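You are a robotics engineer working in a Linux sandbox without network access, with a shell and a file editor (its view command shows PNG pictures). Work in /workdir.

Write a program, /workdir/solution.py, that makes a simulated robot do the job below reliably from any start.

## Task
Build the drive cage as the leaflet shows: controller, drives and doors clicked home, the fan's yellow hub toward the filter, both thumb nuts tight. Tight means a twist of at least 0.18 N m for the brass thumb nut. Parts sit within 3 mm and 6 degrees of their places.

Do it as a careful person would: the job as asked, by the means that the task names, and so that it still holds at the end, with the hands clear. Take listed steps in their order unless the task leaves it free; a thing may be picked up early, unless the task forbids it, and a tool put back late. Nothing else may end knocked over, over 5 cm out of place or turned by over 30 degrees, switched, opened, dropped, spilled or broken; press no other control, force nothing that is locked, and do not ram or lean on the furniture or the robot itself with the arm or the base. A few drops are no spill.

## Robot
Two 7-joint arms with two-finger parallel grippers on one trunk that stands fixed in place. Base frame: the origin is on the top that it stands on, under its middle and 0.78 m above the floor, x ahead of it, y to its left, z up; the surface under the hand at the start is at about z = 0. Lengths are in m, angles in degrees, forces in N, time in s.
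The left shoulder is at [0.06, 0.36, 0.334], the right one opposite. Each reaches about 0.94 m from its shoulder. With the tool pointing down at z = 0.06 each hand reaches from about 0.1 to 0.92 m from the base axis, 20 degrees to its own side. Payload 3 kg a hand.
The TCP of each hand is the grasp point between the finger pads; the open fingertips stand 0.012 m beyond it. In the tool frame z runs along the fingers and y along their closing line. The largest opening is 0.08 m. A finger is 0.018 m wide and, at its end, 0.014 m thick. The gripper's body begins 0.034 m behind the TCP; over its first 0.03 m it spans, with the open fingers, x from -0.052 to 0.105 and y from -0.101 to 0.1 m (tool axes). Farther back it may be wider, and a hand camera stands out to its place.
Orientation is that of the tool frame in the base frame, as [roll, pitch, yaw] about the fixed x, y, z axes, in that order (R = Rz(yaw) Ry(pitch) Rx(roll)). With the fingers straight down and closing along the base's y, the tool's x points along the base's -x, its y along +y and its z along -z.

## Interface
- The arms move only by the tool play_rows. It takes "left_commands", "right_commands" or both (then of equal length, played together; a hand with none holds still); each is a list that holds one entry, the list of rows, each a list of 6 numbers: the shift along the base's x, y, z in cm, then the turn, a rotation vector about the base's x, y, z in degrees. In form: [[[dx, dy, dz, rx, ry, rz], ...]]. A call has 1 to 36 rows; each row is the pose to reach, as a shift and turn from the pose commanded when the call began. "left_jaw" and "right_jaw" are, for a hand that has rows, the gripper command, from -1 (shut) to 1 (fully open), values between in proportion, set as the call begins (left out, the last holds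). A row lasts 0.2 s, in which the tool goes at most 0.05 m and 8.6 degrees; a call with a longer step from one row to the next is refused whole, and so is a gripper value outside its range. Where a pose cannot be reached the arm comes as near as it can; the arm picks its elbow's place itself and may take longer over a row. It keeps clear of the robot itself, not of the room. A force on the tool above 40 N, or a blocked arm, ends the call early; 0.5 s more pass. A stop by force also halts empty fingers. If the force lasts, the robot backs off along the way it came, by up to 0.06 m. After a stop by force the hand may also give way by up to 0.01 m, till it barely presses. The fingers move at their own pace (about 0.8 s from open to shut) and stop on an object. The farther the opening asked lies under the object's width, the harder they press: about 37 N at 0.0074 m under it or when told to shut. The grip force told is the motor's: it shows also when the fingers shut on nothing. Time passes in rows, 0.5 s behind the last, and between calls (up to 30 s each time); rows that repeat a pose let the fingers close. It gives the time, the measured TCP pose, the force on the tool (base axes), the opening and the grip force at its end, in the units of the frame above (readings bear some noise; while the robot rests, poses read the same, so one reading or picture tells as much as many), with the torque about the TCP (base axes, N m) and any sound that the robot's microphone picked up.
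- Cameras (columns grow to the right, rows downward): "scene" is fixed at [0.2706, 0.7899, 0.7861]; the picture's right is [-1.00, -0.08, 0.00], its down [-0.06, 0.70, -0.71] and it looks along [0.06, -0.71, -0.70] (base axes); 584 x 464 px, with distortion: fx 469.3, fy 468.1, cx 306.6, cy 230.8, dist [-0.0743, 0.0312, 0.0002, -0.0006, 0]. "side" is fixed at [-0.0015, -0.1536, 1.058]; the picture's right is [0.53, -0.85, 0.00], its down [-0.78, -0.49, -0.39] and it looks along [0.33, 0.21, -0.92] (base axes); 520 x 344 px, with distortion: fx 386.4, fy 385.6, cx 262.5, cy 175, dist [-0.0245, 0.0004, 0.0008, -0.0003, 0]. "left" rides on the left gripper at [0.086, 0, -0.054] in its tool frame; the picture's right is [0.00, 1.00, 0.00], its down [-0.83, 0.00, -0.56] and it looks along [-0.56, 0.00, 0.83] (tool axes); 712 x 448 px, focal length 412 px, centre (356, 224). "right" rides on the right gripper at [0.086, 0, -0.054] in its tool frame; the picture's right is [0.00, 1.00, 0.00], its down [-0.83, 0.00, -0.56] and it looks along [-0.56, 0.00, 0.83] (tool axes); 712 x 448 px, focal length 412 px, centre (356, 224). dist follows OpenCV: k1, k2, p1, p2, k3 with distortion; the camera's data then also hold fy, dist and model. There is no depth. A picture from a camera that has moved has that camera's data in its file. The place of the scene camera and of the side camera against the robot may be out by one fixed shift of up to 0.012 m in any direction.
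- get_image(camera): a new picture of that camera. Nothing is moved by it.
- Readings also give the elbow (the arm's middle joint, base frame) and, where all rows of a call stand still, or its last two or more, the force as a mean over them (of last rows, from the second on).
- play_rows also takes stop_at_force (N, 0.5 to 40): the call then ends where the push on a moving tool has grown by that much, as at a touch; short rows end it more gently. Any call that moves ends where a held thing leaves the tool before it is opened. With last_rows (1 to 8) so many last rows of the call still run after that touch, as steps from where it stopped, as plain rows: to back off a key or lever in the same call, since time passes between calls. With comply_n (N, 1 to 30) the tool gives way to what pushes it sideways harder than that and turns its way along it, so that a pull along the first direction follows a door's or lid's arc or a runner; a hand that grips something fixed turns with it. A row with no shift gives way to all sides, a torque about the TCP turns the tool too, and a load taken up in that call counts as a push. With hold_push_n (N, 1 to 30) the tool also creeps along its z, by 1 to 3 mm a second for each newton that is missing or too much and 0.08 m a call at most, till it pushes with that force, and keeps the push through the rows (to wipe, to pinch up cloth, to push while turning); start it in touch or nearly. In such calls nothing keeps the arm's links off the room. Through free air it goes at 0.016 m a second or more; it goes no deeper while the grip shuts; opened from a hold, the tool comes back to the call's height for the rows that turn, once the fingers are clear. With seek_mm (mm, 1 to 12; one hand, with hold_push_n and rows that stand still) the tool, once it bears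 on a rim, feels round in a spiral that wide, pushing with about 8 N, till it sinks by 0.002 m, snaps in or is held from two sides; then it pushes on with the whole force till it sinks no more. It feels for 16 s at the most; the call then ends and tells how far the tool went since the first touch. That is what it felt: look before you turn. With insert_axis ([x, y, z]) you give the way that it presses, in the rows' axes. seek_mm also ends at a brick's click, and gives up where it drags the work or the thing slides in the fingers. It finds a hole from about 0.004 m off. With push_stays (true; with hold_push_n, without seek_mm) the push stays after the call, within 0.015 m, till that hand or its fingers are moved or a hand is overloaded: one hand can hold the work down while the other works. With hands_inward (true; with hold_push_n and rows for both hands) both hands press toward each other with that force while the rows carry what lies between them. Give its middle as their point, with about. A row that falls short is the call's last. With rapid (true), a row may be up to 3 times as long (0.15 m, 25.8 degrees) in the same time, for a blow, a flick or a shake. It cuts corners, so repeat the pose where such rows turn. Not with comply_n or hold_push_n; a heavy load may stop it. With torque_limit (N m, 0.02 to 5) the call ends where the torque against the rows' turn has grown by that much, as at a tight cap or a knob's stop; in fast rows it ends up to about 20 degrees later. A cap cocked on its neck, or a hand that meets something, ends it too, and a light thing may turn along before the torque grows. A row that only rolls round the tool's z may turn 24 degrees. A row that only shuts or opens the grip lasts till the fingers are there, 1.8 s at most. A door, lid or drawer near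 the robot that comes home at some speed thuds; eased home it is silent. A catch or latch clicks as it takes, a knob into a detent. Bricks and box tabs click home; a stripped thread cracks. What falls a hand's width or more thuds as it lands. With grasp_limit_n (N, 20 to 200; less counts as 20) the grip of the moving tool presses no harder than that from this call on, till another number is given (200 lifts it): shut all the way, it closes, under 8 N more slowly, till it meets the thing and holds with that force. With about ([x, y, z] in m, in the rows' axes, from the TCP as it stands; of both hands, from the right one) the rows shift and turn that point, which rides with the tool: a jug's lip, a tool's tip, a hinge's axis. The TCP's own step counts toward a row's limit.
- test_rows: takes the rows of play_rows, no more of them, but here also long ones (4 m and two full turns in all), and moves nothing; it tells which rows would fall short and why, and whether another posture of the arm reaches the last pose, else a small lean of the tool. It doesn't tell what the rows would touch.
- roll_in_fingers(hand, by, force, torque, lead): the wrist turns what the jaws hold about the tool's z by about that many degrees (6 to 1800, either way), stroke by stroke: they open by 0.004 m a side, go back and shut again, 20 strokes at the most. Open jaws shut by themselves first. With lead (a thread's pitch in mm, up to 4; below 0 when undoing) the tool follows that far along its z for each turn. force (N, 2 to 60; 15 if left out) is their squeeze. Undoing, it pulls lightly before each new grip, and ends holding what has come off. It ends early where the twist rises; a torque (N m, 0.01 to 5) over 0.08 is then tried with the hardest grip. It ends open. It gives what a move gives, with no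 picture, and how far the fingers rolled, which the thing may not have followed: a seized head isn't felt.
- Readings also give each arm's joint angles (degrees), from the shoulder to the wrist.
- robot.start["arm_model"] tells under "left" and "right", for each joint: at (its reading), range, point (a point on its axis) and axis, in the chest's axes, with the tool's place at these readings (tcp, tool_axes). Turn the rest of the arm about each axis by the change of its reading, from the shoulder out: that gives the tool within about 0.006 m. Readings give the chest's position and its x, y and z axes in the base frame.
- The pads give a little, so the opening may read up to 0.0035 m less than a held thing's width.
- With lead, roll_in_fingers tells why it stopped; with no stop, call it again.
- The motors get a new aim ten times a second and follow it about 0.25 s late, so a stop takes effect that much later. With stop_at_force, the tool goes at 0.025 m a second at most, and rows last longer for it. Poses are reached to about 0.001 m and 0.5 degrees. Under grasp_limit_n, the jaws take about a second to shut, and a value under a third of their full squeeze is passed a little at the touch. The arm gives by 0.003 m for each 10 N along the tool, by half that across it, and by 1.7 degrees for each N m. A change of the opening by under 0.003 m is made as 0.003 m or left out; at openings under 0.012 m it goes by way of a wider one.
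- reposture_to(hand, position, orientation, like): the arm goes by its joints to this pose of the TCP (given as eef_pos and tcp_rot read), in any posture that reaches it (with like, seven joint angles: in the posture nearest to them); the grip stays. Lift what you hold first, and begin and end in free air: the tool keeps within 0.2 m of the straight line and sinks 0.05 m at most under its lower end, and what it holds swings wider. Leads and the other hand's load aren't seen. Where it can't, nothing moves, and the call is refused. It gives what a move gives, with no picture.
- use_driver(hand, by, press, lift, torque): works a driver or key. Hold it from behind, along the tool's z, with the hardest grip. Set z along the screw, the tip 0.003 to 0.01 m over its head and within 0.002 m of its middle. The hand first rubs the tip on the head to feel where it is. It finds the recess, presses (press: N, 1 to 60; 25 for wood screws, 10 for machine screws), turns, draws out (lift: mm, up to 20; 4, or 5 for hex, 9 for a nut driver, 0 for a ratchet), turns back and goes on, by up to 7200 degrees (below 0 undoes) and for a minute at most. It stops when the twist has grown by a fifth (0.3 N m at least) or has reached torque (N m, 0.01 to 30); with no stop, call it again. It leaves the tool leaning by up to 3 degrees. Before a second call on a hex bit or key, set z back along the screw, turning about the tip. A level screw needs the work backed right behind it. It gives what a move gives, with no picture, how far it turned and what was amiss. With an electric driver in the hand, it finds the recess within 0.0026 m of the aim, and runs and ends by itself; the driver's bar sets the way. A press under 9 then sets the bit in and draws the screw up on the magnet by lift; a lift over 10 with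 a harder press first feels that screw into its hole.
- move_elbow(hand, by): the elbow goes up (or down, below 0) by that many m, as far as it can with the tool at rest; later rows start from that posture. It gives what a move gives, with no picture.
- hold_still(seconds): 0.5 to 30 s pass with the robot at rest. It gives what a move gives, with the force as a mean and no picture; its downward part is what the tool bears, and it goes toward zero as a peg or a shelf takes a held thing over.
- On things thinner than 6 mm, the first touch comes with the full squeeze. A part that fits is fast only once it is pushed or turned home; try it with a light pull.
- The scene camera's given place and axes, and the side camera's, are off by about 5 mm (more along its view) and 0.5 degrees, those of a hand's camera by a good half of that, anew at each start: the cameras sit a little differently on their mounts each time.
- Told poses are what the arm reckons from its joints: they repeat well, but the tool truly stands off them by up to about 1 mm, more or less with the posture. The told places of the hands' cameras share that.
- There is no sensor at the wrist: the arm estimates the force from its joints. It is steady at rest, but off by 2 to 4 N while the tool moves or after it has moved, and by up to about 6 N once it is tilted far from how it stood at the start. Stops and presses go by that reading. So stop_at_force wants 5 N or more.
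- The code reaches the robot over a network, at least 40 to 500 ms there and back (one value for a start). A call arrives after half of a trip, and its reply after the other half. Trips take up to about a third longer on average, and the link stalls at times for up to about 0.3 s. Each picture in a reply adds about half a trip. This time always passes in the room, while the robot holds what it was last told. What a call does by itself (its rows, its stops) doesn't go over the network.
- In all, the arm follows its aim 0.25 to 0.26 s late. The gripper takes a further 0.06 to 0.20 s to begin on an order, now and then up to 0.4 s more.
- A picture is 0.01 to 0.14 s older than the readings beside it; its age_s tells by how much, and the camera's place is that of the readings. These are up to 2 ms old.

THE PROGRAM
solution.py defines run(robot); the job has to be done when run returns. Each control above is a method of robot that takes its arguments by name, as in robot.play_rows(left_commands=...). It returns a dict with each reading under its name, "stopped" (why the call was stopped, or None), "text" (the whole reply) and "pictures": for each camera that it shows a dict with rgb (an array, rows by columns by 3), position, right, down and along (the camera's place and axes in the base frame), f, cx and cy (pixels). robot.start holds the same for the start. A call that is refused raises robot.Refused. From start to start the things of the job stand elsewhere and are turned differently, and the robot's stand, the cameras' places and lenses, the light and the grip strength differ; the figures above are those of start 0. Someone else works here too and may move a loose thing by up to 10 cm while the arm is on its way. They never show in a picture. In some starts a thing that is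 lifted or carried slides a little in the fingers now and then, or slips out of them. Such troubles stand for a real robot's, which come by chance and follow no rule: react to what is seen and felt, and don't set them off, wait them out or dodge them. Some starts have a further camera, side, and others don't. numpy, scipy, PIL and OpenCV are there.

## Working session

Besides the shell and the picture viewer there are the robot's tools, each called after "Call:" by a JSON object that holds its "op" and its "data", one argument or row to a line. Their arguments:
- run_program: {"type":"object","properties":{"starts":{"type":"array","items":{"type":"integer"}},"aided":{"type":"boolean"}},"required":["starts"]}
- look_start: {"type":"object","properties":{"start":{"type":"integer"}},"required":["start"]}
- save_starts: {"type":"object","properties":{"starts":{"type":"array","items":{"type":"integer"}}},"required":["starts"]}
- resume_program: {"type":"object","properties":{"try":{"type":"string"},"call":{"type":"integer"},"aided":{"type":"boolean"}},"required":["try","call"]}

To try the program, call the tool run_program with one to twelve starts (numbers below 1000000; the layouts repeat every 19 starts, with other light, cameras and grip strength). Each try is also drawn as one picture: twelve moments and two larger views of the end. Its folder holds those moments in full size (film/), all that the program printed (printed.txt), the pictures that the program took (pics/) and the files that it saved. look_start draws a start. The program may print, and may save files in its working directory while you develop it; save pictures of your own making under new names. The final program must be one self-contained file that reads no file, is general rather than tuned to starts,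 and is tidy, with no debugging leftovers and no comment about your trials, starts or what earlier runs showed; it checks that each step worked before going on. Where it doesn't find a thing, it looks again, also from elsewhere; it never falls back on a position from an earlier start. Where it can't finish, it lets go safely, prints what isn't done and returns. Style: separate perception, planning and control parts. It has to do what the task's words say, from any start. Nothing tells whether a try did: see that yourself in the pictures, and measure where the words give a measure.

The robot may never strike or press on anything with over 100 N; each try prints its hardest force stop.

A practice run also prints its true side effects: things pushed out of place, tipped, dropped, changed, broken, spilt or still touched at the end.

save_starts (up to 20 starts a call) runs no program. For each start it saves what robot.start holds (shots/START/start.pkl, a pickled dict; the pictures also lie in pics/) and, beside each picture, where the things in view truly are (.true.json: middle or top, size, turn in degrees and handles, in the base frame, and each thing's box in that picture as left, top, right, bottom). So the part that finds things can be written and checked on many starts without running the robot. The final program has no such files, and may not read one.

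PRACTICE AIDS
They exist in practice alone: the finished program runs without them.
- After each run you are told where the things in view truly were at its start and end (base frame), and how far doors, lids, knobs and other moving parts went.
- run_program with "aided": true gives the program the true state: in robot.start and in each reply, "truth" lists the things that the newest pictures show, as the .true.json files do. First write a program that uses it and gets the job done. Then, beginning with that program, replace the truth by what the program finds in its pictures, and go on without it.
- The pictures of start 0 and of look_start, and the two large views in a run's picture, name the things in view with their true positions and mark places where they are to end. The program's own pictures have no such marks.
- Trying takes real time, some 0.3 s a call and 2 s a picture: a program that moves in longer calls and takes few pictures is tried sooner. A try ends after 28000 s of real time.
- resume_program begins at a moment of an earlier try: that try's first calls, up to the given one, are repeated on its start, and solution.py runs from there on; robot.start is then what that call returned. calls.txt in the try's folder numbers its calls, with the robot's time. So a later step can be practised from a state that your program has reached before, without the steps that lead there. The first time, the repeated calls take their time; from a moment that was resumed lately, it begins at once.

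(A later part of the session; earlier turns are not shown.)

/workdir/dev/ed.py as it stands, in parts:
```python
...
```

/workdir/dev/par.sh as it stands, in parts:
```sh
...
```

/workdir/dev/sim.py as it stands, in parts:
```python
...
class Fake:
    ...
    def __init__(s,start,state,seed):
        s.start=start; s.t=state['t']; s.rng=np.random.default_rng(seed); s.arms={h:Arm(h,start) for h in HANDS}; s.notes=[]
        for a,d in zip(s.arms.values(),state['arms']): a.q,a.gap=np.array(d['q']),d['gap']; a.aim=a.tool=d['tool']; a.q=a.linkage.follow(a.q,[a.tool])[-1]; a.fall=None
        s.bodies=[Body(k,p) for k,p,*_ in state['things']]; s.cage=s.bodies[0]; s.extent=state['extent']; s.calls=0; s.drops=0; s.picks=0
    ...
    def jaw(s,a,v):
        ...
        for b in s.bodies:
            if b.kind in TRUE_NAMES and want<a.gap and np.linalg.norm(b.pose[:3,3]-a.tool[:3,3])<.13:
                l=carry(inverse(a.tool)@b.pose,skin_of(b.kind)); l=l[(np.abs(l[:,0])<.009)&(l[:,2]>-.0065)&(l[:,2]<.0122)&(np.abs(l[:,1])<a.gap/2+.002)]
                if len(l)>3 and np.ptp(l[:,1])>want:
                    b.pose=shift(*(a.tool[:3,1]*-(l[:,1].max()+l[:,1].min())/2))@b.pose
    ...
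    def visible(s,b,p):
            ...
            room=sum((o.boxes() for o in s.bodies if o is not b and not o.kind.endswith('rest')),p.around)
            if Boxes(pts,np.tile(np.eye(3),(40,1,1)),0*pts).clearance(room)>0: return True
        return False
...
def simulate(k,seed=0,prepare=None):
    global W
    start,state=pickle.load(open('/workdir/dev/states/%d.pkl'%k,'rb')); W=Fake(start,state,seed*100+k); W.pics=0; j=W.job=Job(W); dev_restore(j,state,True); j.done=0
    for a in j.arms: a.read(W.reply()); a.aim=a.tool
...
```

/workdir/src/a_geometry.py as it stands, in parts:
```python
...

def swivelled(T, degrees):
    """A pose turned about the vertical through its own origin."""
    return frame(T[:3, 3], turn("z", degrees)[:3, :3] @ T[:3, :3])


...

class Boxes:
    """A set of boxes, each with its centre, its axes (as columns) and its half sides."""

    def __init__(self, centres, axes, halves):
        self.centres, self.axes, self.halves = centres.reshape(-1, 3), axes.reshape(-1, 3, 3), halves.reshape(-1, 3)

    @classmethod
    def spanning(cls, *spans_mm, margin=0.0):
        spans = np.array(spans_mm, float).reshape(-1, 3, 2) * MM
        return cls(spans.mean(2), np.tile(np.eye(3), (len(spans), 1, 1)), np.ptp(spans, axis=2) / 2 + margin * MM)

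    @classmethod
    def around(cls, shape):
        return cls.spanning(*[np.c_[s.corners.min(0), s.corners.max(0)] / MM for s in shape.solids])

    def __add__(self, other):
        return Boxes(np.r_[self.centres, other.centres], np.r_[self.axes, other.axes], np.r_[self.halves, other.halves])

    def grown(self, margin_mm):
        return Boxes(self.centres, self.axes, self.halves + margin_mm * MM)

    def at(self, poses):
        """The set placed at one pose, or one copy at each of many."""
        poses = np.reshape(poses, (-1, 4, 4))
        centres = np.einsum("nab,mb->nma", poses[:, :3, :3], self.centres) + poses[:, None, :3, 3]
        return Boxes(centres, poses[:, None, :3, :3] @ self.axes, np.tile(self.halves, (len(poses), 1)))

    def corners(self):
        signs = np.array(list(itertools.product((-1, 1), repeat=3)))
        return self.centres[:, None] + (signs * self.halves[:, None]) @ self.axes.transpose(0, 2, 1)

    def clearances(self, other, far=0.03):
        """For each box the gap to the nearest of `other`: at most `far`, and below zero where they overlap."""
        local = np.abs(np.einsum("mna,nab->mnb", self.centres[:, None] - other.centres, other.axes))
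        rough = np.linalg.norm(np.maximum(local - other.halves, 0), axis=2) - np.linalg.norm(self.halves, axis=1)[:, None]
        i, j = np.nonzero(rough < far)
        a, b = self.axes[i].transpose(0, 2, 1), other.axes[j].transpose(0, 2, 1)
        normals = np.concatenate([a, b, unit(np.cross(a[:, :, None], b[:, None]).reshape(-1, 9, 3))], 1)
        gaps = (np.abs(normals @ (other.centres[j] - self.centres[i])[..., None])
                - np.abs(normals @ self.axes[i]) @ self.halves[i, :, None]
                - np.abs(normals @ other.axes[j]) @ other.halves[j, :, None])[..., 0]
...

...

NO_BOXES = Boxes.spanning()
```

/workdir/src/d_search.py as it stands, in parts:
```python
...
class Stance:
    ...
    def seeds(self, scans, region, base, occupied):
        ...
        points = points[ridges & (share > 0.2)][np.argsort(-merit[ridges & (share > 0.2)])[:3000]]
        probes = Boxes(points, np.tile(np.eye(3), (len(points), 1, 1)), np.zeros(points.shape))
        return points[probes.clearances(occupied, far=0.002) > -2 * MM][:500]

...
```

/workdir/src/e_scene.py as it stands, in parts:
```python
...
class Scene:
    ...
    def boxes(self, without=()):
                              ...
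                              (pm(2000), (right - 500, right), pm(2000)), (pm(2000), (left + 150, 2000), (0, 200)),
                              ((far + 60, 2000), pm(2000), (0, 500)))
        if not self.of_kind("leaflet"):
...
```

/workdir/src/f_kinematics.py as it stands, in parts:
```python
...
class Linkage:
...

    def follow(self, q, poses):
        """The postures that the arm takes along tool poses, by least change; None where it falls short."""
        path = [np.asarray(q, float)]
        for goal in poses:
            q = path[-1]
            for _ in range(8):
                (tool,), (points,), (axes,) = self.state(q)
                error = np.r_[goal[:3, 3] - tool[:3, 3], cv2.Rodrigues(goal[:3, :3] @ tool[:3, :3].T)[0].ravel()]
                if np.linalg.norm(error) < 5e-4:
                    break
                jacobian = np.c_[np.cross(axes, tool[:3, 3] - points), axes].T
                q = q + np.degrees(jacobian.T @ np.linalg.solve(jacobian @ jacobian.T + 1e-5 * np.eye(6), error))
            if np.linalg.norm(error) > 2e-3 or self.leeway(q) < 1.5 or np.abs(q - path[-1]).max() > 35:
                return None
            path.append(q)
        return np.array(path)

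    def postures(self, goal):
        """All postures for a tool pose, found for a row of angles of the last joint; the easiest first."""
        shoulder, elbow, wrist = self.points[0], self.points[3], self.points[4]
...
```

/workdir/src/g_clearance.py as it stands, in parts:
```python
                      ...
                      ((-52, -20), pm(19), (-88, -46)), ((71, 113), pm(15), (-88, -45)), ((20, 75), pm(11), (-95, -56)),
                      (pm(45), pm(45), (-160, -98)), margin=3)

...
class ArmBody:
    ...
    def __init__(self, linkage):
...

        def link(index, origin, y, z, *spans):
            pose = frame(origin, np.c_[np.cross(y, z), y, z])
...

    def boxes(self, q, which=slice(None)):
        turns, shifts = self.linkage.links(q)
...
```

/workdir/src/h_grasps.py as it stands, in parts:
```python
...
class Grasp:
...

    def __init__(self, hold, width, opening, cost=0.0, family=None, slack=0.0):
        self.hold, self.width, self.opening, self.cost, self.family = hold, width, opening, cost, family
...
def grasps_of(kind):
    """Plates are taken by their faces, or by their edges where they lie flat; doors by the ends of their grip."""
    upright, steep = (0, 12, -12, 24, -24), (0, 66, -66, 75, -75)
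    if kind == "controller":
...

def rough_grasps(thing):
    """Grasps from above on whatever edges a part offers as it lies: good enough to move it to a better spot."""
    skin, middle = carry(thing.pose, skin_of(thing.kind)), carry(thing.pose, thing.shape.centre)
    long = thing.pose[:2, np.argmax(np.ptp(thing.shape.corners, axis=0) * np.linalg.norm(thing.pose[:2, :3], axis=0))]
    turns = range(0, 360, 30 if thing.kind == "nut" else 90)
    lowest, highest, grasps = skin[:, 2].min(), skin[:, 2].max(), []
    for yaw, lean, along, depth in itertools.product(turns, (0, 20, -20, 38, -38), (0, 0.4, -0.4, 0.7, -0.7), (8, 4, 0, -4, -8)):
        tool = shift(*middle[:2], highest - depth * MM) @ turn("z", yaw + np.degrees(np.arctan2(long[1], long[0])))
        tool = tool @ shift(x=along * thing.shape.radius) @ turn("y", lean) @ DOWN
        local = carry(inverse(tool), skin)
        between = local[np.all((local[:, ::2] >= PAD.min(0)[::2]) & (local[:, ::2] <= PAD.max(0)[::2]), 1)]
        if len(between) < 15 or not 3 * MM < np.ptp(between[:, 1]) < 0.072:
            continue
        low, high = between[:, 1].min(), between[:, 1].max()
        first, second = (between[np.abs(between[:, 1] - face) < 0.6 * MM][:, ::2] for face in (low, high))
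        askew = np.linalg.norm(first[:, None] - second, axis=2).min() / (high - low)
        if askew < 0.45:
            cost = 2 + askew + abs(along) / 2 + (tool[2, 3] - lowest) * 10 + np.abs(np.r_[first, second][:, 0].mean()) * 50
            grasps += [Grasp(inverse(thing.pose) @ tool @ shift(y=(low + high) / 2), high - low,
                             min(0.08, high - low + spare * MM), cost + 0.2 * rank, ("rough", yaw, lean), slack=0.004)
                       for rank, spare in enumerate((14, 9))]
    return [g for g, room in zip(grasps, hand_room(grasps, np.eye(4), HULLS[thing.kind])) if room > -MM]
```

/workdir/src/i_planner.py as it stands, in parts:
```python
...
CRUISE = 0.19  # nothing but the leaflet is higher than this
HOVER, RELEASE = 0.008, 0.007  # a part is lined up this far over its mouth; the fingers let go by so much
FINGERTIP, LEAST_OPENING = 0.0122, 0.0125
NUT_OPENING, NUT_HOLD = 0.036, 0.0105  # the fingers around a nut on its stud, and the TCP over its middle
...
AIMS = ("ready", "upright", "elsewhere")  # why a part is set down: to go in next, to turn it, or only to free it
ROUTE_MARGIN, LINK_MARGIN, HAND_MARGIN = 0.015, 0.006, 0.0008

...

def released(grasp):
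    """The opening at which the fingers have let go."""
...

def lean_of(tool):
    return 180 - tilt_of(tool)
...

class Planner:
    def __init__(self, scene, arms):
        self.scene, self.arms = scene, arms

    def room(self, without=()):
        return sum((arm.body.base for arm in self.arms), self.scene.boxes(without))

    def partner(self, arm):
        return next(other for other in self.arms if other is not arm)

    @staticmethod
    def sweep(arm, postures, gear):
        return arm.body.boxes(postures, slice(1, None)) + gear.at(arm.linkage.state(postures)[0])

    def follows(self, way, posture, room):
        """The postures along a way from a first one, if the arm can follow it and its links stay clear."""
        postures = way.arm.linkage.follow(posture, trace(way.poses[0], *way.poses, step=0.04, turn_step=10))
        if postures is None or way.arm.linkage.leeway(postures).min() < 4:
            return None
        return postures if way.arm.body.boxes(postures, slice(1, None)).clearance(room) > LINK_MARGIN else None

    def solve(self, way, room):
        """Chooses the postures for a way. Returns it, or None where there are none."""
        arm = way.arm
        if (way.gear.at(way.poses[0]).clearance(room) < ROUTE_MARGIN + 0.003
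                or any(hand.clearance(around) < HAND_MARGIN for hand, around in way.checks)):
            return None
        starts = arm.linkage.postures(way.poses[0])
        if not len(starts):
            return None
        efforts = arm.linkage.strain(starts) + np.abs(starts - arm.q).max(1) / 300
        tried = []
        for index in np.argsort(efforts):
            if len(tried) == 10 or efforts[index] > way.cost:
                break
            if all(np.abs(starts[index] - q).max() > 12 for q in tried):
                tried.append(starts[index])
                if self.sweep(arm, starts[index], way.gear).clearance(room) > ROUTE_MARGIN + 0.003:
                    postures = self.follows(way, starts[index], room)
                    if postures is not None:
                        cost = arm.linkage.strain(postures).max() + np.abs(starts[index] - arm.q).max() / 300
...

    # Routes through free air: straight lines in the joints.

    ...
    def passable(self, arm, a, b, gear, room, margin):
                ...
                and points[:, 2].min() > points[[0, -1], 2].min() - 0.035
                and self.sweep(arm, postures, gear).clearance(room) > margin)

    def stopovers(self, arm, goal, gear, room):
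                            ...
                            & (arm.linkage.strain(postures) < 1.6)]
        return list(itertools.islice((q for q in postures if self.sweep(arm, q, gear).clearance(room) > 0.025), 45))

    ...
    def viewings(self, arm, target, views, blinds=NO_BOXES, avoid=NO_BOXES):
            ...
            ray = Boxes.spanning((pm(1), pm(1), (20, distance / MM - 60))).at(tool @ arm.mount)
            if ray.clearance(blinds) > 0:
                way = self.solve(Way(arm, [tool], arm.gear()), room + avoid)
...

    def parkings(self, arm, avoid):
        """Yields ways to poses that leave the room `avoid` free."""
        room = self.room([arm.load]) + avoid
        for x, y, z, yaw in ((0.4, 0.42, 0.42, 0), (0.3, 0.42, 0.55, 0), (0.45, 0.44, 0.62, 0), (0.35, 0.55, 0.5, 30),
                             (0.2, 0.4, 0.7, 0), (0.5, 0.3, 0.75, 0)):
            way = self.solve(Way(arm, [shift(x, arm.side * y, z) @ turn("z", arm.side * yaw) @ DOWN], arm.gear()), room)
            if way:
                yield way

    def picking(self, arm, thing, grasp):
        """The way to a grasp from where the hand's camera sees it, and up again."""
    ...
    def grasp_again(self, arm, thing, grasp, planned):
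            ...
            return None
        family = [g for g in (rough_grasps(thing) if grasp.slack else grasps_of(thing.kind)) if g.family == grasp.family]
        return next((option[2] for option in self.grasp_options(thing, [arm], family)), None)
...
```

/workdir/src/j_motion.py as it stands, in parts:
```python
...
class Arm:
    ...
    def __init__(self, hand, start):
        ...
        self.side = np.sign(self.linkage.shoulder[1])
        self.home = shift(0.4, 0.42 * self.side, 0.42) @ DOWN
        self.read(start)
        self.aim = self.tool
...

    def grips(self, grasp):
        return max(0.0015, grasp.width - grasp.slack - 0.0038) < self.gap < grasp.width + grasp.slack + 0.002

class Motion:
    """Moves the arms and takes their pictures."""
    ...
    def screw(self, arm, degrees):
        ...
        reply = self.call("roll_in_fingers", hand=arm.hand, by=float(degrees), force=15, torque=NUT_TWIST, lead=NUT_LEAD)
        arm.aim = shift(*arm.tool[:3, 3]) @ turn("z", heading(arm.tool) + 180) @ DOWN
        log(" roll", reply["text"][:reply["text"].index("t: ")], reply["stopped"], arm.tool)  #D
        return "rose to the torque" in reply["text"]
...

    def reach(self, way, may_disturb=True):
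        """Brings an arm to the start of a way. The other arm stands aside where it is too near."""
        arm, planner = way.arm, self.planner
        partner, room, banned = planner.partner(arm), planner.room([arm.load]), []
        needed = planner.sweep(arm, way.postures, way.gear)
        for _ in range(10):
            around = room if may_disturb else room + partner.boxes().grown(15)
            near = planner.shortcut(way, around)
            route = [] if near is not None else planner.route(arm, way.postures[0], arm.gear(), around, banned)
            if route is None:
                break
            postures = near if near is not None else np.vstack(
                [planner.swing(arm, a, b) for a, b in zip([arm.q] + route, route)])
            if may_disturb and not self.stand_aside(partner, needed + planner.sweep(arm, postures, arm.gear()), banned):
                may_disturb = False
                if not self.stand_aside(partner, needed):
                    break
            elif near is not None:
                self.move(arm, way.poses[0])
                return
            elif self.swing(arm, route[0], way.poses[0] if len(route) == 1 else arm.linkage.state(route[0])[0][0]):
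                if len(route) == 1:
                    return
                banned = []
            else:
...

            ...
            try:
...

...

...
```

```bash
cd /workdir; cat > dev/why.py <<'E'
exec(open('/workdir/dev/sim.py').read())
import collections
def state(k):
    start,st=pickle.load(open('/workdir/dev/states/%d.pkl'%k,'rb')); j=Job(Still(start)); dev_restore(j,st,True); DEV['job']=j; return j
def why_way(P,way,room):
    arm=way.arm
    if way.gear.at(way.poses[0]).clearance(room)<ROUTE_MARGIN+.003: return 'entry gear'
    for i,(h,a) in enumerate(way.checks):
        if h.clearance(a)<HAND_MARGIN: return 'check%d'%i
    s=arm.linkage.postures(way.poses[0])
    if not len(s): return 'no ik0'
    if not len(arm.linkage.postures(way.poses[1])): return 'no ik1'
    s=[q for q in s if P.sweep(arm,q,way.gear).clearance(room)>ROUTE_MARGIN+.003]
    if not s: return 'links at entry'
    f=[arm.linkage.follow(q,trace(way.poses[0],*way.poses,step=0.04,turn_step=10)) for q in s]
    f=[x for x in f if x is not None and arm.linkage.leeway(x).min()>=4]
    if not f: return 'limits'
    if not any(arm.body.boxes(x,slice(1,None)).clearance(room)>LINK_MARGIN for x in f): return 'links'
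    return 'OK' if P.solve(way,room) else 'missed'
def why(j,t):
    P=j.planner; print(t.kind,fmt(t.pose))
    for name,gs in (('fine',None),('rough',rough_grasps(t))):
        opts=P.grasp_options(t,j.arms,gs); out=collections.Counter()
        for c,arm,g in opts:
            tool,hand=t.pose@g.hold,hand_boxes(g.opening); room,others=P.room(),P.room([t]); top=raised(tool,HULLS[t.kind].at(inverse(g.hold))+hand); entry=tool@shift(z=-.11)
            r=why_way(P,Way(arm,[entry,tool,top],hand,[(hand.at(trace(entry,tool)),room),(hand.at(trace(tool,top)),others)]),room); out[arm.hand+' '+r]+=1
            if r in('OK','missed') and name=='fine': print('     ',arm.hand,r,g.family,fmt(tool))
        print('  ',name,len(opts)//2,dict(out))
E
cat > /tmp/a.py <<'E'
exec(open('/workdir/dev/why.py').read())
for k,kind,xy in [(3,'door',(65,-90)),(6,'door',(203,-436)),(6,'door',(284,-523)),(9,'door',(131,-23)),(9,'door',(134,-98)),(13,'door',(228,-5)),(13,'door',(428,99)),(7,'filter',(212,382))]:
    j=state(k); t=min(j.scene.of_kind(kind),key=lambda t:np.linalg.norm(t.pose[:2,3]*1e3-xy))
    j.scene.things=[x for x in j.scene.things if x is t or x.kind not in('drive','controller','fan','door')+(('filter',) if kind=='door' else ())]
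    print(k,end=' '); why(j,t)
E
OMP_NUM_THREADS=1 python3 /tmp/a.py
```

```text
3 door <65.0 -90.0 11.0|47.3 -90.0 0.0>
   fine 0 {}
   rough 5 {'right limits': 3, 'left missed': 1, 'right entry gear': 2, 'left links': 1, 'left entry gear': 2, 'left OK': 1}
6 door <202.8 -435.8 11.0|63.4 -90.0 0.0>
   fine 0 {}
   rough 5 {'right limits': 2, 'right no ik0': 1, 'right missed': 1, 'right entry gear': 1, 'left no ik0': 4, 'left entry gear': 1}
6 door <284.0 -522.7 11.0|52.4 -90.0 0.0>
      right OK ('y', (-34.3, -2.3), 80, 0, 0) <290.9 -543.2 15.0|-180.0 10.0 -127.6>
      right OK ('y', (-34.3, -2.3), 80, 180, 0) <290.9 -543.2 15.0|180.0 -10.0 52.4>
      right OK ('y', (-34.3, -2.3), 70, 0, 0) <290.3 -544.0 16.0|-180.0 20.0 -127.6>
      right OK ('y', (-34.3, -2.3), 70, 180, 0) <290.3 -544.0 16.0|180.0 -20.0 52.4>
      right OK ('y', (-34.3, -2.3), 80, 0, 1) <290.9 -543.2 22.0|-180.0 10.0 -127.6>
      right OK ('y', (-34.3, -2.3), 80, 180, 1) <290.9 -543.2 22.0|180.0 -10.0 52.4>
      right OK ('y', (-34.3, -2.3), 115, 0, 0) <290.3 -544.0 18.0|-180.0 -25.0 -127.6>
      right OK ('y', (-34.3, -2.3), 115, 0, 1) <291.5 -542.4 22.0|-180.0 -25.0 -127.6>
   fine 12 {'right OK': 8, 'right limits': 4, 'left no ik0': 12}
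   rough 16 {'right limits': 4, 'right links at entry': 1, 'right entry gear': 2, 'right OK': 7, 'right check0': 2, 'left no ik0': 12, 'left entry gear': 2, 'left check0': 2}
9 door <131.2 -23.5 11.0|117.8 -90.0 0.0>
   fine 0 {}
   rough 0 {}
9 door <134.3 -98.3 11.0|178.4 -90.0 0.0>
      left OK ('y', (-34.3, -2.3), 100, 0, 0) <146.8 -80.6 15.0|180.0 -10.0 -1.6>
      left OK ('y', (-34.3, -2.3), 100, 0, 1) <144.8 -80.6 22.0|180.0 -10.0 -1.6>
   fine 4 {'right links at entry': 4, 'left OK': 2, 'left links at entry': 2}
   rough 13 {'right limits': 2, 'right links at entry': 2, 'left OK': 2, 'right check0': 4, 'right entry gear': 5, 'left links at entry': 2, 'left check0': 4, 'left entry gear': 5}
13 door <228.3 -5.5 11.0|124.4 -90.0 0.0>
   fine 0 {}
   rough 5 {'right OK': 1, 'left links': 1, 'right limits': 2, 'left OK': 2, 'right entry gear': 1, 'left entry gear': 1, 'right check0': 1, 'left check0': 1}
13 door <427.6 99.2 11.0|26.5 -90.0 0.0>
   fine 0 {}
   rough 0 {}
7 filter <212.6 382.1 72.0|0.0 0.0 -62.4>
   fine 3 {'left entry gear': 1, 'left no ik0': 1, 'left no ik1': 1, 'right entry gear': 1, 'right links': 1, 'right no ik0': 1}
   rough 6 {'left no ik0': 1, 'left no ik1': 2, 'left missed': 2, 'left entry gear': 1, 'right links at entry': 1, 'right no ik0': 4, 'right entry gear': 1}
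```

```bash
cd /workdir; cp -r src /tmp/src_ctx5; cat > /tmp/ed1.py <<'E'
exec(open('/workdir/dev/ed.py').read())
between('a','class Boxes:','NO_BOXES = ','''class Boxes:
    """A set of rounded boxes. Each has a core (its centre, its axes as columns, its half sides) and a skin."""

    def __init__(self, centres, axes, halves, skins):
        self.centres, self.axes = centres.reshape(-1, 3), axes.reshape(-1, 3, 3)
        self.halves, self.skins = halves.reshape(-1, 3), skins

    def __len__(self):
        return len(self.skins)

    def __add__(self, other):
        return Boxes(np.concatenate([self.centres, other.centres]), np.concatenate([self.axes, other.axes]),
                     np.concatenate([self.halves, other.halves]), np.concatenate([self.skins, other.skins]))

    @classmethod
    def spanning(cls, *spans_mm, rounding=0.0):
        """Upright boxes, each given by its three ranges, with edges of that radius."""
        spans = np.array(spans_mm, float).reshape(-1, 3, 2) * MM
        return cls(spans.mean(2), np.tile(np.eye(3), (len(spans), 1, 1)), np.ptp(spans, axis=2) / 2 - rounding * MM,
                   np.full(len(spans), rounding * MM))

    @classmethod
    def dots(cls, points):
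        return cls.spanning(*np.stack([points, points], -1) / MM)

    @classmethod
    def around(cls, shape):
        return cls.spanning(*[np.c_[s.corners.min(0), s.corners.max(0)] / MM for s in shape.solids])

    def grown(self, margin_mm):
        return Boxes(self.centres, self.axes, self.halves, self.skins + margin_mm * MM)

    def pick(self, which):
        return Boxes(self.centres[which], self.axes[which], self.halves[which], self.skins[which])

    def at(self, poses):
        """The set placed at one pose, or one copy at each of many."""
        poses = np.reshape(poses, (-1, 4, 4))
        centres = np.einsum("nab,mb->nma", poses[:, :3, :3], self.centres) + poses[:, None, :3, 3]
        return Boxes(centres, poses[:, None, :3, :3] @ self.axes, np.tile(self.halves, (len(poses), 1)),
                     np.tile(self.skins, len(poses)))

    def corners(self):
        signs, outer = np.array(list(itertools.product((-1, 1), repeat=3))), self.halves + self.skins[:, None]
        return self.centres[:, None] + (signs * outer[:, None]) @ self.axes.transpose(0, 2, 1)

    def bounds(self):
        """The lowest and the highest x, y and z of each box."""
        reach = np.einsum("nab,nb->na", np.abs(self.axes), self.halves) + self.skins[:, None]
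        return self.centres - reach, self.centres + reach

    def bottom(self):
        return self.bounds()[0][:, 2].min()

    def nearest(self, points):
        """For each box the point of its core that is nearest to its own one of the points."""
        local = np.clip(np.einsum("na,nab->nb", points - self.centres, self.axes), -self.halves, self.halves)
        return self.centres + np.einsum("nab,nb->na", self.axes, local)

    def clearances(self, other, far=0.03):
        """For each box the gap to the nearest of `other`: at most `far`, and below zero where they overlap."""
        (low, high), (other_low, other_high) = self.bounds(), other.bounds()
        close = np.ones((len(self), len(other)), bool)
        for axis in range(3):
            close &= (low[:, axis, None] - far < other_high[:, axis]) & (high[:, axis, None] + far > other_low[:, axis])
        pairs, result = np.argwhere(close), np.full(len(self), far)
        for first in range(0, len(pairs), 5000):
            i, j = pairs[first:first + 5000].T
            np.minimum.at(result, i, self.pick(i).gaps_to(other.pick(j)))
        return result

    def gaps_to(self, other):
        """The gap between each box and its own one of the other set, by separating axes."""
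        own = self.centres
        for _ in range(3):
            across = other.nearest(own)
            own = self.nearest(across)
        a, b = self.axes.transpose(0, 2, 1), other.axes.transpose(0, 2, 1)
        normals = unit(np.concatenate([a, b, np.cross(a[:, :, None], b[:, None]).reshape(-1, 9, 3),
                                       (across - own)[:, None]], 1))
        gaps = (np.abs(normals @ (other.centres - self.centres)[..., None])
                - np.abs(normals @ self.axes) @ self.halves[..., None]
                - np.abs(normals @ other.axes) @ other.halves[..., None])[..., 0]
        return np.where(np.sum(normals ** 2, 2) > 0.5, gaps, -1).max(1) - self.skins - other.skins

    def clearance(self, other, far=0.03):
        return self.clearances(other, far).min(initial=far)

    def clears(self, other, margin=0.0):
        return self.clearance(other, far=max(margin, 0.0) + 1e-6) > margin


''')
sub('d','''        probes = Boxes(points, np.tile(np.eye(3), (len(points), 1, 1)), np.zeros(points.shape))
        return points[probes.clearances(''','''        return points[Boxes.dots(points).clearances(''')
sub('g','(-160, -98)), margin=3)','(-160, -98))).grown(3)')
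between('g','        def link(index','    def boxes(self, q','''        def link(index, origin, y, z, rounding, *spans):
            pose = frame(origin, np.c_[np.cross(y, z), y, z])
            return index, Boxes.spanning(*spans, rounding=rounding).grown(8).at(pose)

        self.links = [
            link(0, points[0], axes[1], np.array([0, 0, 1.0]), 35, (pm(56), pm(130), pm(56)), (pm(56), pm(105), (-140, 0))),
            link(2, points[0], axes[3], upward, 45, (pm(56), pm(56), (100, 330))),
            link(2, points[3], axes[3], upward, 35, (pm(56), pm(112), pm(56))),
            link(4, points[4], axes[5], forward, 45, (pm(56), pm(56), (-410, -150))),
            link(4, points[4], axes[5], forward, 25, (pm(46), (-10, 130), (-220, 48))),
            link(5, points[4], axes[5], along, 15, (pm(46), pm(52), pm(48))),
            link(5, knuckle, axes[5], along, 25, (pm(45), pm(45), (-84, 70)))]
        x, y = points[0, :2] / MM
        self.base = (Boxes.spanning(((x - 160, x + 75), (y - 97, y + 97), (-30, 65)), rounding=20)
                     + Boxes.spanning(((x - 130, x + 62), (y - 62, y + 62), (0, 160)),
                                      ((x - 60, x + 60), (y - 60, y + 60), (0, 395)), rounding=50)).grown(3)

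''')
between('f','    def follow(self, q, poses):','    def postures(self, goal):','''    def follow(self, q, poses):
        """The paths that the arm takes along tool poses from each first posture, by least change. Those on which
        it falls short or comes near a limit are left out."""
        paths = np.atleast_2d(q)[:, None].astype(float)
        for goal in poses:
            q = paths[:, -1]
            for _ in range(5):
                tools, points, axes = self.state(q)
                turns = np.cross(tools[:, :3, :3], goal[:3, :3], axisa=1, axisb=0).sum(1) / 2
                errors = np.c_[goal[:3, 3] - tools[:, :3, 3], turns][..., None]
                if np.abs(errors).max(initial=0) < 5e-4:
                    break
                rates = np.concatenate([np.cross(axes, tools[:, None, :3, 3] - points), axes], 2)
                q = q + np.degrees(rates @ np.linalg.solve(rates.transpose(0, 2, 1) @ rates + 1e-5 * np.eye(6), errors))[..., 0]
            good = (np.abs(errors).max((1, 2)) < 2e-3) & (self.leeway(q) > 3) & (np.abs(q - paths[:, -1]).max(1) < 35)
            paths = np.concatenate([paths, q[:, None]], 1)[good]
        return paths

''')
E
python3 /tmp/ed1.py; grep -n "corners()\|follow(" src/*.py dev/sim.py dev/why.py | cut -c1-170; grep -B3 -A3 "SHORT" /tmp/sim_8_0.log | cut -c1-200 | head -20
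```

```text
src/f_kinematics.py:39:    def follow(self, q, poses):
src/g_clearance.py:20:PALM_SHAPE = Shape([Solid(corners / MM, "finger", plain=True) for corners in PALM.grown(-2).corners()])
src/i_planner.py:29:    return shift(z=max(0.0, height - gear.at(pose).corners()[..., 2].min())) @ pose
src/i_planner.py:66:        postures = way.arm.linkage.follow(posture, trace(way.poses[0], *way.poses, step=0.04, turn_step=10))
src/i_planner.py:325:                and hand_boxes(released(grasp)).at(pose @ grasp.hold).corners()[..., 2].min() > -2 * MM]
src/i_planner.py:350:                tool = shift(z=max(0.8 * MM, MM - hand.at(pose @ grasp.hold).corners()[..., 2].min())) @ pose @ grasp.hold
src/j_motion.py:94:                          [carry(tool, solid.corners) for solid in fingers.solids] + list(around.corners()))
dev/sim.py:12:        for a,d in zip(s.arms.values(),state['arms']): a.q,a.gap=np.array(d['q']),d['gap']; a.aim=a.tool=d['tool']; a.q=a.linkage.follow(a.q,[a.tool])[-1]; 
dev/why.py:15:    f=[arm.linkage.follow(q,trace(way.poses[0],*way.poses,step=0.04,turn_step=10)) for q in s]
```

```bash
cd /workdir; grep -n -B4 -A2 "left the tool\|thud" runs/*/log.txt runs/0*/printed.txt 2>/dev/null | grep -v "    pic\|anchor\|truth" | cut -c1-210 | head -60
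```

```text
runs/016_start0/log.txt-100-[127 74]  settle <0.2 -0.3 0.0|-0.3 -0.4 0.3>
runs/016_start0/log.txt-101-[128 74]  settle <-0.4 1.0 -0.3|-0.0 0.2 -0.2>
runs/016_start0/log.txt-102-[129 75]  settle <-0.1 -0.2 0.1|-0.1 0.1 -0.2>
runs/016_start0/log.txt-103-[133 76]  grip 7.40 8.00 [0.1 1.5 0.6]
runs/016_start0/log.txt:104:[135 76]    ! play_rows stopped in row 7 (left hand): the held thing left the tool; the commanded pose is now the measured one  [-0.4  0.1 -2.9] [0.5 2.5 1.6]
runs/016_start0/log.txt-105-[138 77] === fill controller -72.80
--
runs/019_start0/log.txt-269-[564 171] track door 0.84 284 <0.7 0.0 -0.8|0.5 -2.1 -0.3>
runs/019_start0/log.txt-271-[570 172]  grip 31.20 32.00 [ 0.1 -0.1  0.2]
runs/019_start0/log.txt:272:[573 173]    ! play_rows stopped in row 7 (left hand): the held thing left the tool; the commanded pose is now the measured one {'heard': 'thud'} [ 0.3 -1.8 -0.4] [0.6 1.3 1.8]
runs/019_start0/log.txt-273-[576 174] === fill door -50.00
runs/019_start0/log.txt-274-[576 184] pick door left <232.5 -306.4 8.8|-160.1 -88.2 41.5> hold <7.0 -18.0 15.0|180.0 -80.0 180.0> 0.04
--
runs/019_start0/log.txt-352-[753 257] track door 0.95 332 <0.1 -0.2 -0.0|0.1 1.5 -0.5>
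runs/019_start0/log.txt-354-[758 258]  grip 31.20 32.00 [0.1 1.6 2.8]
runs/019_start0/log.txt:355:[760 259]    ! play_rows stopped in row 7 (right hand): the held thing left the tool; the commanded pose is now the measured one  [1.4 0.1 1.3] [-0.7  1.5  0.7]
runs/019_start0/log.txt-356-[764 260] === fill door -26.00
runs/019_start0/log.txt-357-[766 260] === fill door -26.00
--
runs/020_start0/log.txt-327-[844 205] set down <480.0 250.0 13.9|0.0 -35.0 90.0>
runs/020_start0/log.txt-328-[847 206]    ! reposture_to  {'stops so far': '1, the hardest at 40 N'} [ 1.5  2.1 -1.4] [0.5 1.1 1.8]
runs/020_start0/log.txt-329-[847 206]  swing left 3.66
runs/020_start0/log.txt:330:[851 207]    ! reposture_to stopped (left hand): the held thing left the tool; the commanded pose is now the measured one {'heard': 'thud', 'stops so far': '1, the hardest at 40 N', 
runs/020_start0/log.txt-331-[851 207]  swing left 11.83
runs/020_start0/log.txt-332-[853 207]    ! play_rows  {'stops so far': '1, the hardest at 40 N'} [-0.3 -0.5 -2.3] [0.5 0.4 2.1]
--
runs/021_start0/log.txt-236-[1242 296]  swing left 0.52
runs/021_start0/log.txt-238-[1242 297] track door 0.04 13 <0.1 -1.4 -0.6|-0.0 -0.0 0.1>
runs/021_start0/log.txt-239-[1246 299]  swing left 1.30
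runs/021_start0/log.txt:240:[1248 299]    ! reposture_to stopped (left hand): the held thing left the tool; the commanded pose is now the measured one {'heard': 'thud', 'stopped (left hand)': 'the held thing le
runs/021_start0/log.txt-241-[1248 299]  swing left 66.73
runs/021_start0/log.txt-242-[1250 300] === fill door 22.00
--
runs/005_start0/printed.txt-1-at 7.0 [0.3598, 0.3096, 0.1164] [-176.2, 1.7, 172.4] F [-2.3, 2.0, 30.1] gap 0.0164 0.0 []
runs/005_start0/printed.txt-2-grip 8.7 [0.3599, 0.3098, 0.1166] [-176.3, 1.3, 172.2] F [-2.3, -1.6, 29.3] gap 0.0059 37.0 []
runs/005_start0/printed.txt-3-lift 10.6 [0.3578, 0.3123, 0.1482] [-179.9, -0.1, 172.9] F [1.0, -0.8, -0.5] gap 0.0059 37.0 []
runs/005_start0/printed.txt:4:STOPPED stopped in row 6 (left hand): the held thing left the tool; the commanded pose is now the measured one
runs/005_start0/printed.txt-5-slim drive [0.347, 0.193, 0.074] 28.0 170
runs/005_start0/printed.txt-6-ins 22.5 [0.3403, 0.1083, 0.2219] [179.7, 0.1, 178.9] F [1.2, -0.1, -0.3] gap 0.0 27.1 []
--
runs/016_start0/printed.txt:1:controller: the left arm was stopped: stopped in row 7 (left hand): the held thing left the tool; the commanded pose is now the measured one
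runs/016_start0/printed.txt-2-controller: there is no free way for the right arm
runs/016_start0/printed.txt-3-controller: there is no free way for the right arm
--
runs/019_start0/printed.txt:1:door: the left arm was stopped: stopped in row 7 (left hand): the held thing left the tool; the commanded pose is now the measured one
runs/019_start0/printed.txt:2:door: the right arm was stopped: stopped in row 7 (right hand): the held thing left the tool; the commanded pose is now the measured one
runs/019_start0/printed.txt-3-door: no hand can take a door
runs/019_start0/printed.txt-4-door: no hand can take a door
--
runs/020_start0/printed.txt-1-door: the left arm was stopped: stopped in row 19 (left hand): the force on the tool passed its limit at 40 N (the readings are from after the stop); the commanded pose is now the 
runs/020_start0/printed.txt:2:door: the left arm didn't get there: stopped (left hand): the held thing left the tool; the commanded pose is now the measured one
runs/020_start0/printed.txt-3-door: no hand can take a door
runs/020_start0/printed.txt-4-door: no hand can take a door
--
runs/021_start0/printed.txt-1-door: it isn't where it was
runs/021_start0/printed.txt-2-door: the door can't be found
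runs/021_start0/printed.txt-3-door: the door can't be found
runs/021_start0/printed.txt:4:door: the left arm didn't get there: stopped (left hand): the held thing left the tool; the commanded pose is now the measured one
runs/021_start0/printed.txt-5-door: it isn't where it was
runs/021_start0/printed.txt-6-nut: it has turned in the fingers
```

```bash
cd /workdir; cat > /tmp/ed1.py <<'E'
exec(open('/workdir/dev/ed.py').read())
sub('a','''def swivelled(T, degrees):
    """A pose turned about the vertical through its own origin."""
    return frame(T[:3, 3], turn("z", degrees)[:3, :3] @ T[:3, :3])
''','''def swivelled(T, degrees, about=None):
    """A pose turned about the vertical through a point, or through its own origin."""
    pivot = shift(*(T[:3, 3] if about is None else about))
    return pivot @ turn("z", degrees) @ inverse(pivot) @ T
''')
# grasps
between('h','    def __init__(self, hold, width','PAD = ','''    def __init__(self, hold, width, opening, cost=0.0, family=None, skew=None):
        self.hold, self.width, self.opening, self.cost, self.family = hold, width, opening, cost, family
        self.rough, self.skew = skew is not None, skew or 0.0  # the closing fingers swivel the part by `skew`

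    def fits(self, gap):
        """Whether the fingers read as if they held the part this way."""
        if self.rough:
            return 0.0015 < gap < self.opening - 0.003
        return max(0.0015, self.width - 0.0038) < gap < self.width + 0.002

    def released(self):
        """The opening at which the fingers have let go."""
        return self.opening if self.rough else float(np.clip(self.width + RELEASE, LEAST_OPENING, 0.08))


RELEASE, LEAST_OPENING = 0.007, 0.0125
''')
sub('h','upright, steep = (0, 12, -12, 24, -24), (0, 66','upright, steep = (0, 12, -12, 24, -24, 34, -34, 44, -44), (0, 66')
between('h','def rough_grasps(thing):',None,'''def rough_grasps(thing):
    """Grasps from above on whatever edges a part offers as it lies: good enough to move it to a better spot."""
    skin, middle = carry(thing.pose, skin_of(thing.kind)), carry(thing.pose, thing.shape.centre)
    long = thing.pose[:2, np.argmax(np.ptp(thing.shape.corners, axis=0) * np.linalg.norm(thing.pose[:2, :3], axis=0))]
    turns = range(0, 360, 30 if thing.kind == "nut" else 90)
    lowest, highest, grasps = skin[:, 2].min(), skin[:, 2].max(), []
    for yaw, lean, along, depth in itertools.product(turns, (0, 20, -20, 34, -34, 46, -46),
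                                                     (0, 0.25, -0.25, 0.5, -0.5, 0.7, -0.7), (8, 2, -3, -7)):
        tool = shift(*middle[:2], highest - depth * MM) @ turn("z", yaw + np.degrees(np.arctan2(long[1], long[0])))
        tool = tool @ shift(x=along * thing.shape.radius) @ turn("y", lean) @ DOWN
        local = carry(inverse(tool), skin)
        between = local[np.all((local[:, ::2] >= PAD.min(0)[::2]) & (local[:, ::2] <= PAD.max(0)[::2]), 1)]
        if len(between) < 15 or not 3 * MM < np.ptp(between[:, 1]) < 0.072:
            continue
        low, high = between[:, 1].min(), between[:, 1].max()
        first, second = (between[np.abs(between[:, 1] - face) < 0.6 * MM][:, ::2] for face in (low, high))
        askew = np.linalg.norm(first[:, None] - second, axis=2).min() / (high - low)
        cost = 2 + askew + abs(along) / 2 + (tool[2, 3] - lowest) * 10 + np.abs(np.r_[first, second][:, 0].mean()) * 50
        for skew, spare in grid((0, 12, -12, 28, -28), (14, 9)):
            slant = abs(np.tan(np.radians(skew)))
            opening = (high - low) * np.hypot(1, slant) + (spare + 18 * slant) * MM
            if askew < 0.45 and slant * (high - low) < 0.011 and opening < 0.084:
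                hold = inverse(thing.pose) @ swivelled(tool @ shift(y=(low + high) / 2), skew)
                grasps.append(Grasp(hold, high - low, min(0.08, round(opening, 3)), cost + slant + 2 / spare,
                                    ("rough", yaw, lean, skew), skew))
    return [g for g, room in zip(grasps, hand_room(grasps, np.eye(4), HULLS[thing.kind])) if room > -MM]
''')
# planner
sub('i','HOVER, RELEASE = 0.008, 0.007  # a part is lined up this far over its mouth; the fingers let go by so much\nFINGERTIP, LEAST_OPENING = 0.0122, 0.0125','HOVER = 0.008  # a part is lined up this far over its mouth\nFINGERTIP = 0.0122')
sub('i','ROUTE_MARGIN, LINK_MARGIN, HAND_MARGIN = 0.015, 0.006, 0.0008','''ROUTE_MARGIN, LINK_MARGIN, HAND_MARGIN, ARMS_MARGIN = 0.015, 0.005, 0.0008, 0.015
PARKING_SPOTS = ((0.4, 0.42, 0.42), (0.3, 0.42, 0.55), (0.25, 0.42, 0.7), (0.25, 0.3, 0.7), (0.3, 0.58, 0.62))''')
sub('i','gear.at(pose).corners()[..., 2].min()','gear.at(pose).bottom()')
between('i','def released(grasp):','def lean_of','''def spread_out(postures, apart):
    """Those postures that differ by so many degrees from all before them."""
    kept = np.ones(len(postures), bool)
    for index, posture in enumerate(postures):
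        if kept[index]:
            kept[index + 1:] &= np.abs(postures[index + 1:] - posture).max(1) > apart
    return postures[kept]


''')
between('i','class Planner:','    # Routes through free air','''class Planner:
    def __init__(self, scene, arms):
        self.scene, self.arms = scene, arms
        self.stows = {arm: self.find_stows(arm) for arm in arms}

    def room(self, without=()):
        return sum((arm.body.base for arm in self.arms), self.scene.boxes(without))

    def partner(self, arm):
        return next(other for other in self.arms if other is not arm)

    @staticmethod
    def sweep(arm, postures, gear):
        """The room that an arm and its gear take in some postures, without the shoulder."""
        return arm.body.boxes(postures, slice(1, None)) + gear.at(arm.linkage.state(postures)[0])

    def whole_sweep(self, arm, postures, gear):
        return self.sweep(arm, postures, gear) + arm.body.boxes(postures, slice(1))

    def find_stows(self, arm):
        """Postures in which an arm can wait, the most usual first, each with the room that it takes."""
        stows = []
        for x, y, z in PARKING_SPOTS:
            postures = arm.linkage.postures(shift(x, y * arm.side, z) @ DOWN)
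            postures = postures[(arm.linkage.strain(postures) < 1.5) & (np.abs(postures[:, 0]) < 100)]
            stows += [(q, self.whole_sweep(arm, q, hand_boxes(0.08))) for q in spread_out(postures, 18)]
        return stows

    def hindrance(self, arm, needed, room):
        """What it costs to get an arm out of the room that the other one needs; infinite where it can't be done."""
        for rank, (_, boxes) in enumerate(self.stows[arm]):
            if needed.clears(boxes, ARMS_MARGIN + 0.004) and self.sweep(arm, self.stows[arm][rank][0], PALM).clears(room, 0.02):
                return 0.3 if rank else 0.0
        return np.inf

    def paths(self, way, starts):
        return way.arm.linkage.follow(starts, trace(way.poses[0], *way.poses[1:], step=0.04, turn_step=10))

    def solve(self, way, room):
        """Chooses the postures for a way. Returns it, or None where there are none."""
        arm, linkage = way.arm, way.arm.linkage
        headroom = way.gear.at(way.poses[0]).clearance(room, far=ROUTE_MARGIN + 0.003)
        if headroom < 0.007 or not all(hand.clears(around, HAND_MARGIN) for hand, around in way.checks):
            return None
        paths = self.paths(way, spread_out(linkage.postures(way.poses[0]), 8))
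        costs = (linkage.strain(paths.reshape(-1, 7)).reshape(paths.shape[:2]).max(1)
                 + np.abs(paths[:, 0] - arm.q).max(1) / 300 + 30 * (ROUTE_MARGIN + 0.003 - headroom))
        for batch in np.split(np.argsort(costs), [2, 12]):
            batch = batch[costs[batch] < min(way.cost, 4.0)]
            gaps = arm.body.gaps(paths[batch], room, ROUTE_MARGIN + 0.003)
            for index, gap in zip(batch, gaps):
                cost = costs[index] + 30 * (ROUTE_MARGIN + 0.003 - gap[0])
                if gap.min() > LINK_MARGIN and gap[0] > 0.007 and cost < way.cost:
                    cost += self.hindrance(self.partner(arm), self.whole_sweep(arm, paths[index], way.gear), room)
                    if cost < way.cost:
                        way.postures, way.cost = paths[index], cost
        return way if way.postures is not None else None

    def shortcut(self, way, room):
        """The postures of a short straight move to the start of a way, where that does as well as a route."""
        arm = way.arm
        distance, angle = gap_between(arm.aim, way.poses[0])
        if distance > 0.2 or angle > 45:
            return None
        paths = self.paths(Way(arm, [arm.aim] + way.poses, way.gear), arm.q)
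        onward = paths[:, -len(way.postures):].reshape(-1, 7)
        margin = min(ROUTE_MARGIN, arm.gear().at([arm.aim, way.poses[0]]).clearance(room) - MM)
        if (not len(paths) or arm.linkage.strain(onward).max() > way.cost + 0.3
                or arm.body.gaps(paths, room, 0.01).min() < LINK_MARGIN
                or not arm.gear().at(trace(arm.aim, way.poses[0])).clears(room, margin)):
            return None
        return paths[0]

''')
sub('i','self.sweep(arm, postures, gear).clearance(room) > margin)','self.sweep(arm, postures, gear).clears(room, margin))')
sub('i','self.sweep(arm, q, gear).clearance(room) > 0.025)','self.sweep(arm, q, gear).clears(room, 0.025))')
sub('i','if ray.clearance(blinds) > 0:','if ray.clears(blinds):')
between('i','    def parkings(self, arm, avoid):','    def picking','''    def parkings(self, arm, avoid):
        """Yields ways to postures that leave the room `avoid` free."""
        room = self.room([arm.load])
        for posture, boxes in self.stows[arm]:
            if avoid.clears(boxes, 0.003) and self.sweep(arm, posture, arm.gear()).clears(room, 0.018):
                way = Way(arm, list(arm.linkage.state(posture)[0]), arm.gear())
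                way.postures, way.cost = posture[None], -np.inf
                yield way

''')
s=open('/workdir/src/i_planner.py').read().replace('released(grasp)','grasp.released()').replace('.corners()[..., 2].min()','.bottom()').replace('if grasp.slack else','if grasp.rough else'); open('/workdir/src/i_planner.py','w').write(s)
open('/workdir/src/g_clearance.py','a').write('''
    def gaps(self, paths, room, far):
        """For each posture of some paths, the gap between the links beyond the shoulder and the room."""
        return np.min([boxes.clearances(room, far) for boxes in self.placed(paths.reshape(-1, 7), slice(1, None))],
                      axis=0).reshape(paths.shape[:2])
''')
between('g','    def boxes(self, q','    def gaps(','''    def placed(self, q, which):
        turns, shifts = self.linkage.links(q)
        poses = np.tile(np.eye(4), turns.shape[:2] + (1, 1))
        poses[..., :3, :3], poses[..., :3, 3] = turns, shifts
        return [boxes.at(poses[:, index]) for index, boxes in self.links[which]]

    def boxes(self, q, which=slice(None)):
        return sum(self.placed(q, which), NO_BOXES)

''')
# motion
between('j','    def grips(self, grasp):','class Motion','''    def holds_well(self):
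        return self.grasp.fits(self.gap)


''')
sub('j','        self.home = shift(0.4, 0.42 * self.side, 0.42) @ DOWN\n','')
sub('j','''        arm.aim = shift(*arm.tool[:3, 3]) @ turn("z", heading(arm.tool) + 180) @ DOWN
''','''        arm.aim = frame(arm.tool[:3, 3], (arm.aim @ turn("z", heading(inverse(arm.aim) @ arm.tool)))[:3, :3])
''')
between('j','    def reach(self, way','    def reach_any','''    def reach(self, way, may_disturb=True):
        """Brings an arm to the start of a way. The other arm stands aside where it is too near."""
        arm, planner = way.arm, self.planner
        partner, room, banned = planner.partner(arm), planner.room([arm.load]), []
        needed = planner.whole_sweep(arm, way.postures, way.gear)
        for _ in range(10):
            around = room if may_disturb else room + partner.boxes().grown(8)
            near = planner.shortcut(way, around)
            route = [] if near is not None else planner.route(arm, way.postures[0], arm.gear(), around, banned)
            if route is None:
                break
            postures = near if near is not None else np.vstack(
                [planner.swing(arm, a, b) for a, b in zip([arm.q] + route, route)])
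            if may_disturb and not self.stand_aside(partner, needed + planner.whole_sweep(arm, postures, arm.gear())):
                may_disturb = False
                if not (self.stand_aside(partner, needed) or self.park(arm) and self.stand_aside(partner, needed)):
                    break
            elif near is not None:
                self.move(arm, way.poses[0])
                return
            elif self.swing(arm, route[0], way.poses[0] if len(route) == 1 else arm.linkage.state(route[0])[0][0]):
                if len(route) == 1:
                    return
                banned = []
            else:
                banned.append(route[0])
                if may_disturb:
                    self.park(partner, (needed + planner.whole_sweep(arm, postures, arm.gear())).grown(80))
        raise NoWay(f"there is no free way for the {arm.hand} arm")

''')
between('j','    def stand_aside(self','    def rise(self','''    def park(self, arm, avoid=NO_BOXES):
        """Takes an arm to a waiting posture outside some room. Returns False if it can't."""
        ways = self.planner.parkings(arm, avoid + self.planner.partner(arm).boxes().grown(12))
        return self.reach_any(ways, may_disturb=False) is not None

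    def stand_aside(self, arm, needed):
        """Gets an arm out of the room that the other one needs, by a wide margin if that is possible."""
        return (needed.clears(arm.boxes(), 0.025) or self.park(arm, needed.grown(35))
                or needed.clears(arm.boxes(), 0.7 * ARMS_MARGIN) or self.park(arm, needed.grown(ARMS_MARGIN / MM)))

''')
s=open('/workdir/src/k_job.py').read().replace('not arm.grips(arm.grasp)','not arm.holds_well()').replace('not arm.grips(grasp)','not grasp.fits(arm.gap)').replace('released(arm.grasp)','arm.grasp.released()').replace('self.motion.reach_any(self.planner.parkings(arm, NO_BOXES))','self.motion.park(arm)'); open('/workdir/src/k_job.py','w').write(s)
sub('k','''        arm.take(thing, grasp)
        self.last_arm = arm''','''        thing.pose = swivelled(thing.pose, grasp.skew, arm.tool[:3, 3])
        arm.take(thing, grasp)
        self.last_arm = arm''')
sub('k','''        self.measure(arm)
        plan =''','''        if not arm.grasp.rough:
            self.measure(arm)
        plan =''')
sub('k','if arm and self.planner.placing(','if arm and not arm.grasp.rough and self.planner.placing(')
sub('e','((far + 60, 2000), pm(2000), (0, 500)))','((far + 60, 2000), pm(2000), (0, 500)), ((-2000, -300), pm(2000), pm(2000)))')
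# harness
sub('/workdir/dev/sim.py',"a.q=a.linkage.follow(a.q,[a.tool])[-1]; a.fall","s.step(a,a.tool) if setattr(a,'load',None) is None else 0; a.fall")
sub('/workdir/dev/sim.py',"Boxes(pts,np.tile(np.eye(3),(40,1,1)),0*pts)","Boxes.dots(pts)")
sub('/workdir/dev/sim.py',"""            if b.kind in TRUE_NAMES and want<a.gap and np.linalg.norm(b.pose[:3,3]-a.tool[:3,3])<.13:
""","""            if b.kind in TRUE_NAMES and want<a.gap and np.linalg.norm(b.pose[:3,3]-a.tool[:3,3])<.13:
                if want==0 and _near_is(b,a): b.pose=swivelled(b.pose,W.skew,a.tool[:3,3])
""")
sub('/workdir/dev/sim.py',"W=None\n","""W=None
def _near_is(b,a): return W.target is not None and np.allclose(W.target.pose,b.pose,atol=1e-4)
_again=Planner.grasp_again
def _grasp_again(self,arm,thing,*a):
    W.target=Thing(thing.kind,thing.pose.copy()); g=_again(self,arm,thing,*a); W.skew=g.skew if g else 0; return g
Planner.grasp_again=_grasp_again
""")
sub('/workdir/dev/sim.py',"W.pics=0;","W.pics=0; W.target=None;")
E
python3 /tmp/ed1.py && time dev/par.sh 0 1 3 5
```

```text
0:0 FAILED at 8: the door doesn't go into its place | cpu 45 robot 375 calls 219 pics 65 picks 10 drops 0 {'door: there is no free way for the right arm': 10}
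1:0 OK | cpu 86 robot 1205 calls 429 pics 112 picks 21 drops 0 {}
3:0 OK | cpu 135 robot 1198 calls 435 pics 112 picks 21 drops 0 {'door: there is no free way for the right arm': 5}
5:0 OK | cpu 100 robot 1145 calls 406 pics 111 picks 20 drops 0 {}
real	3m7.672s
user	6m5.706s
sys	0m2.224s
```

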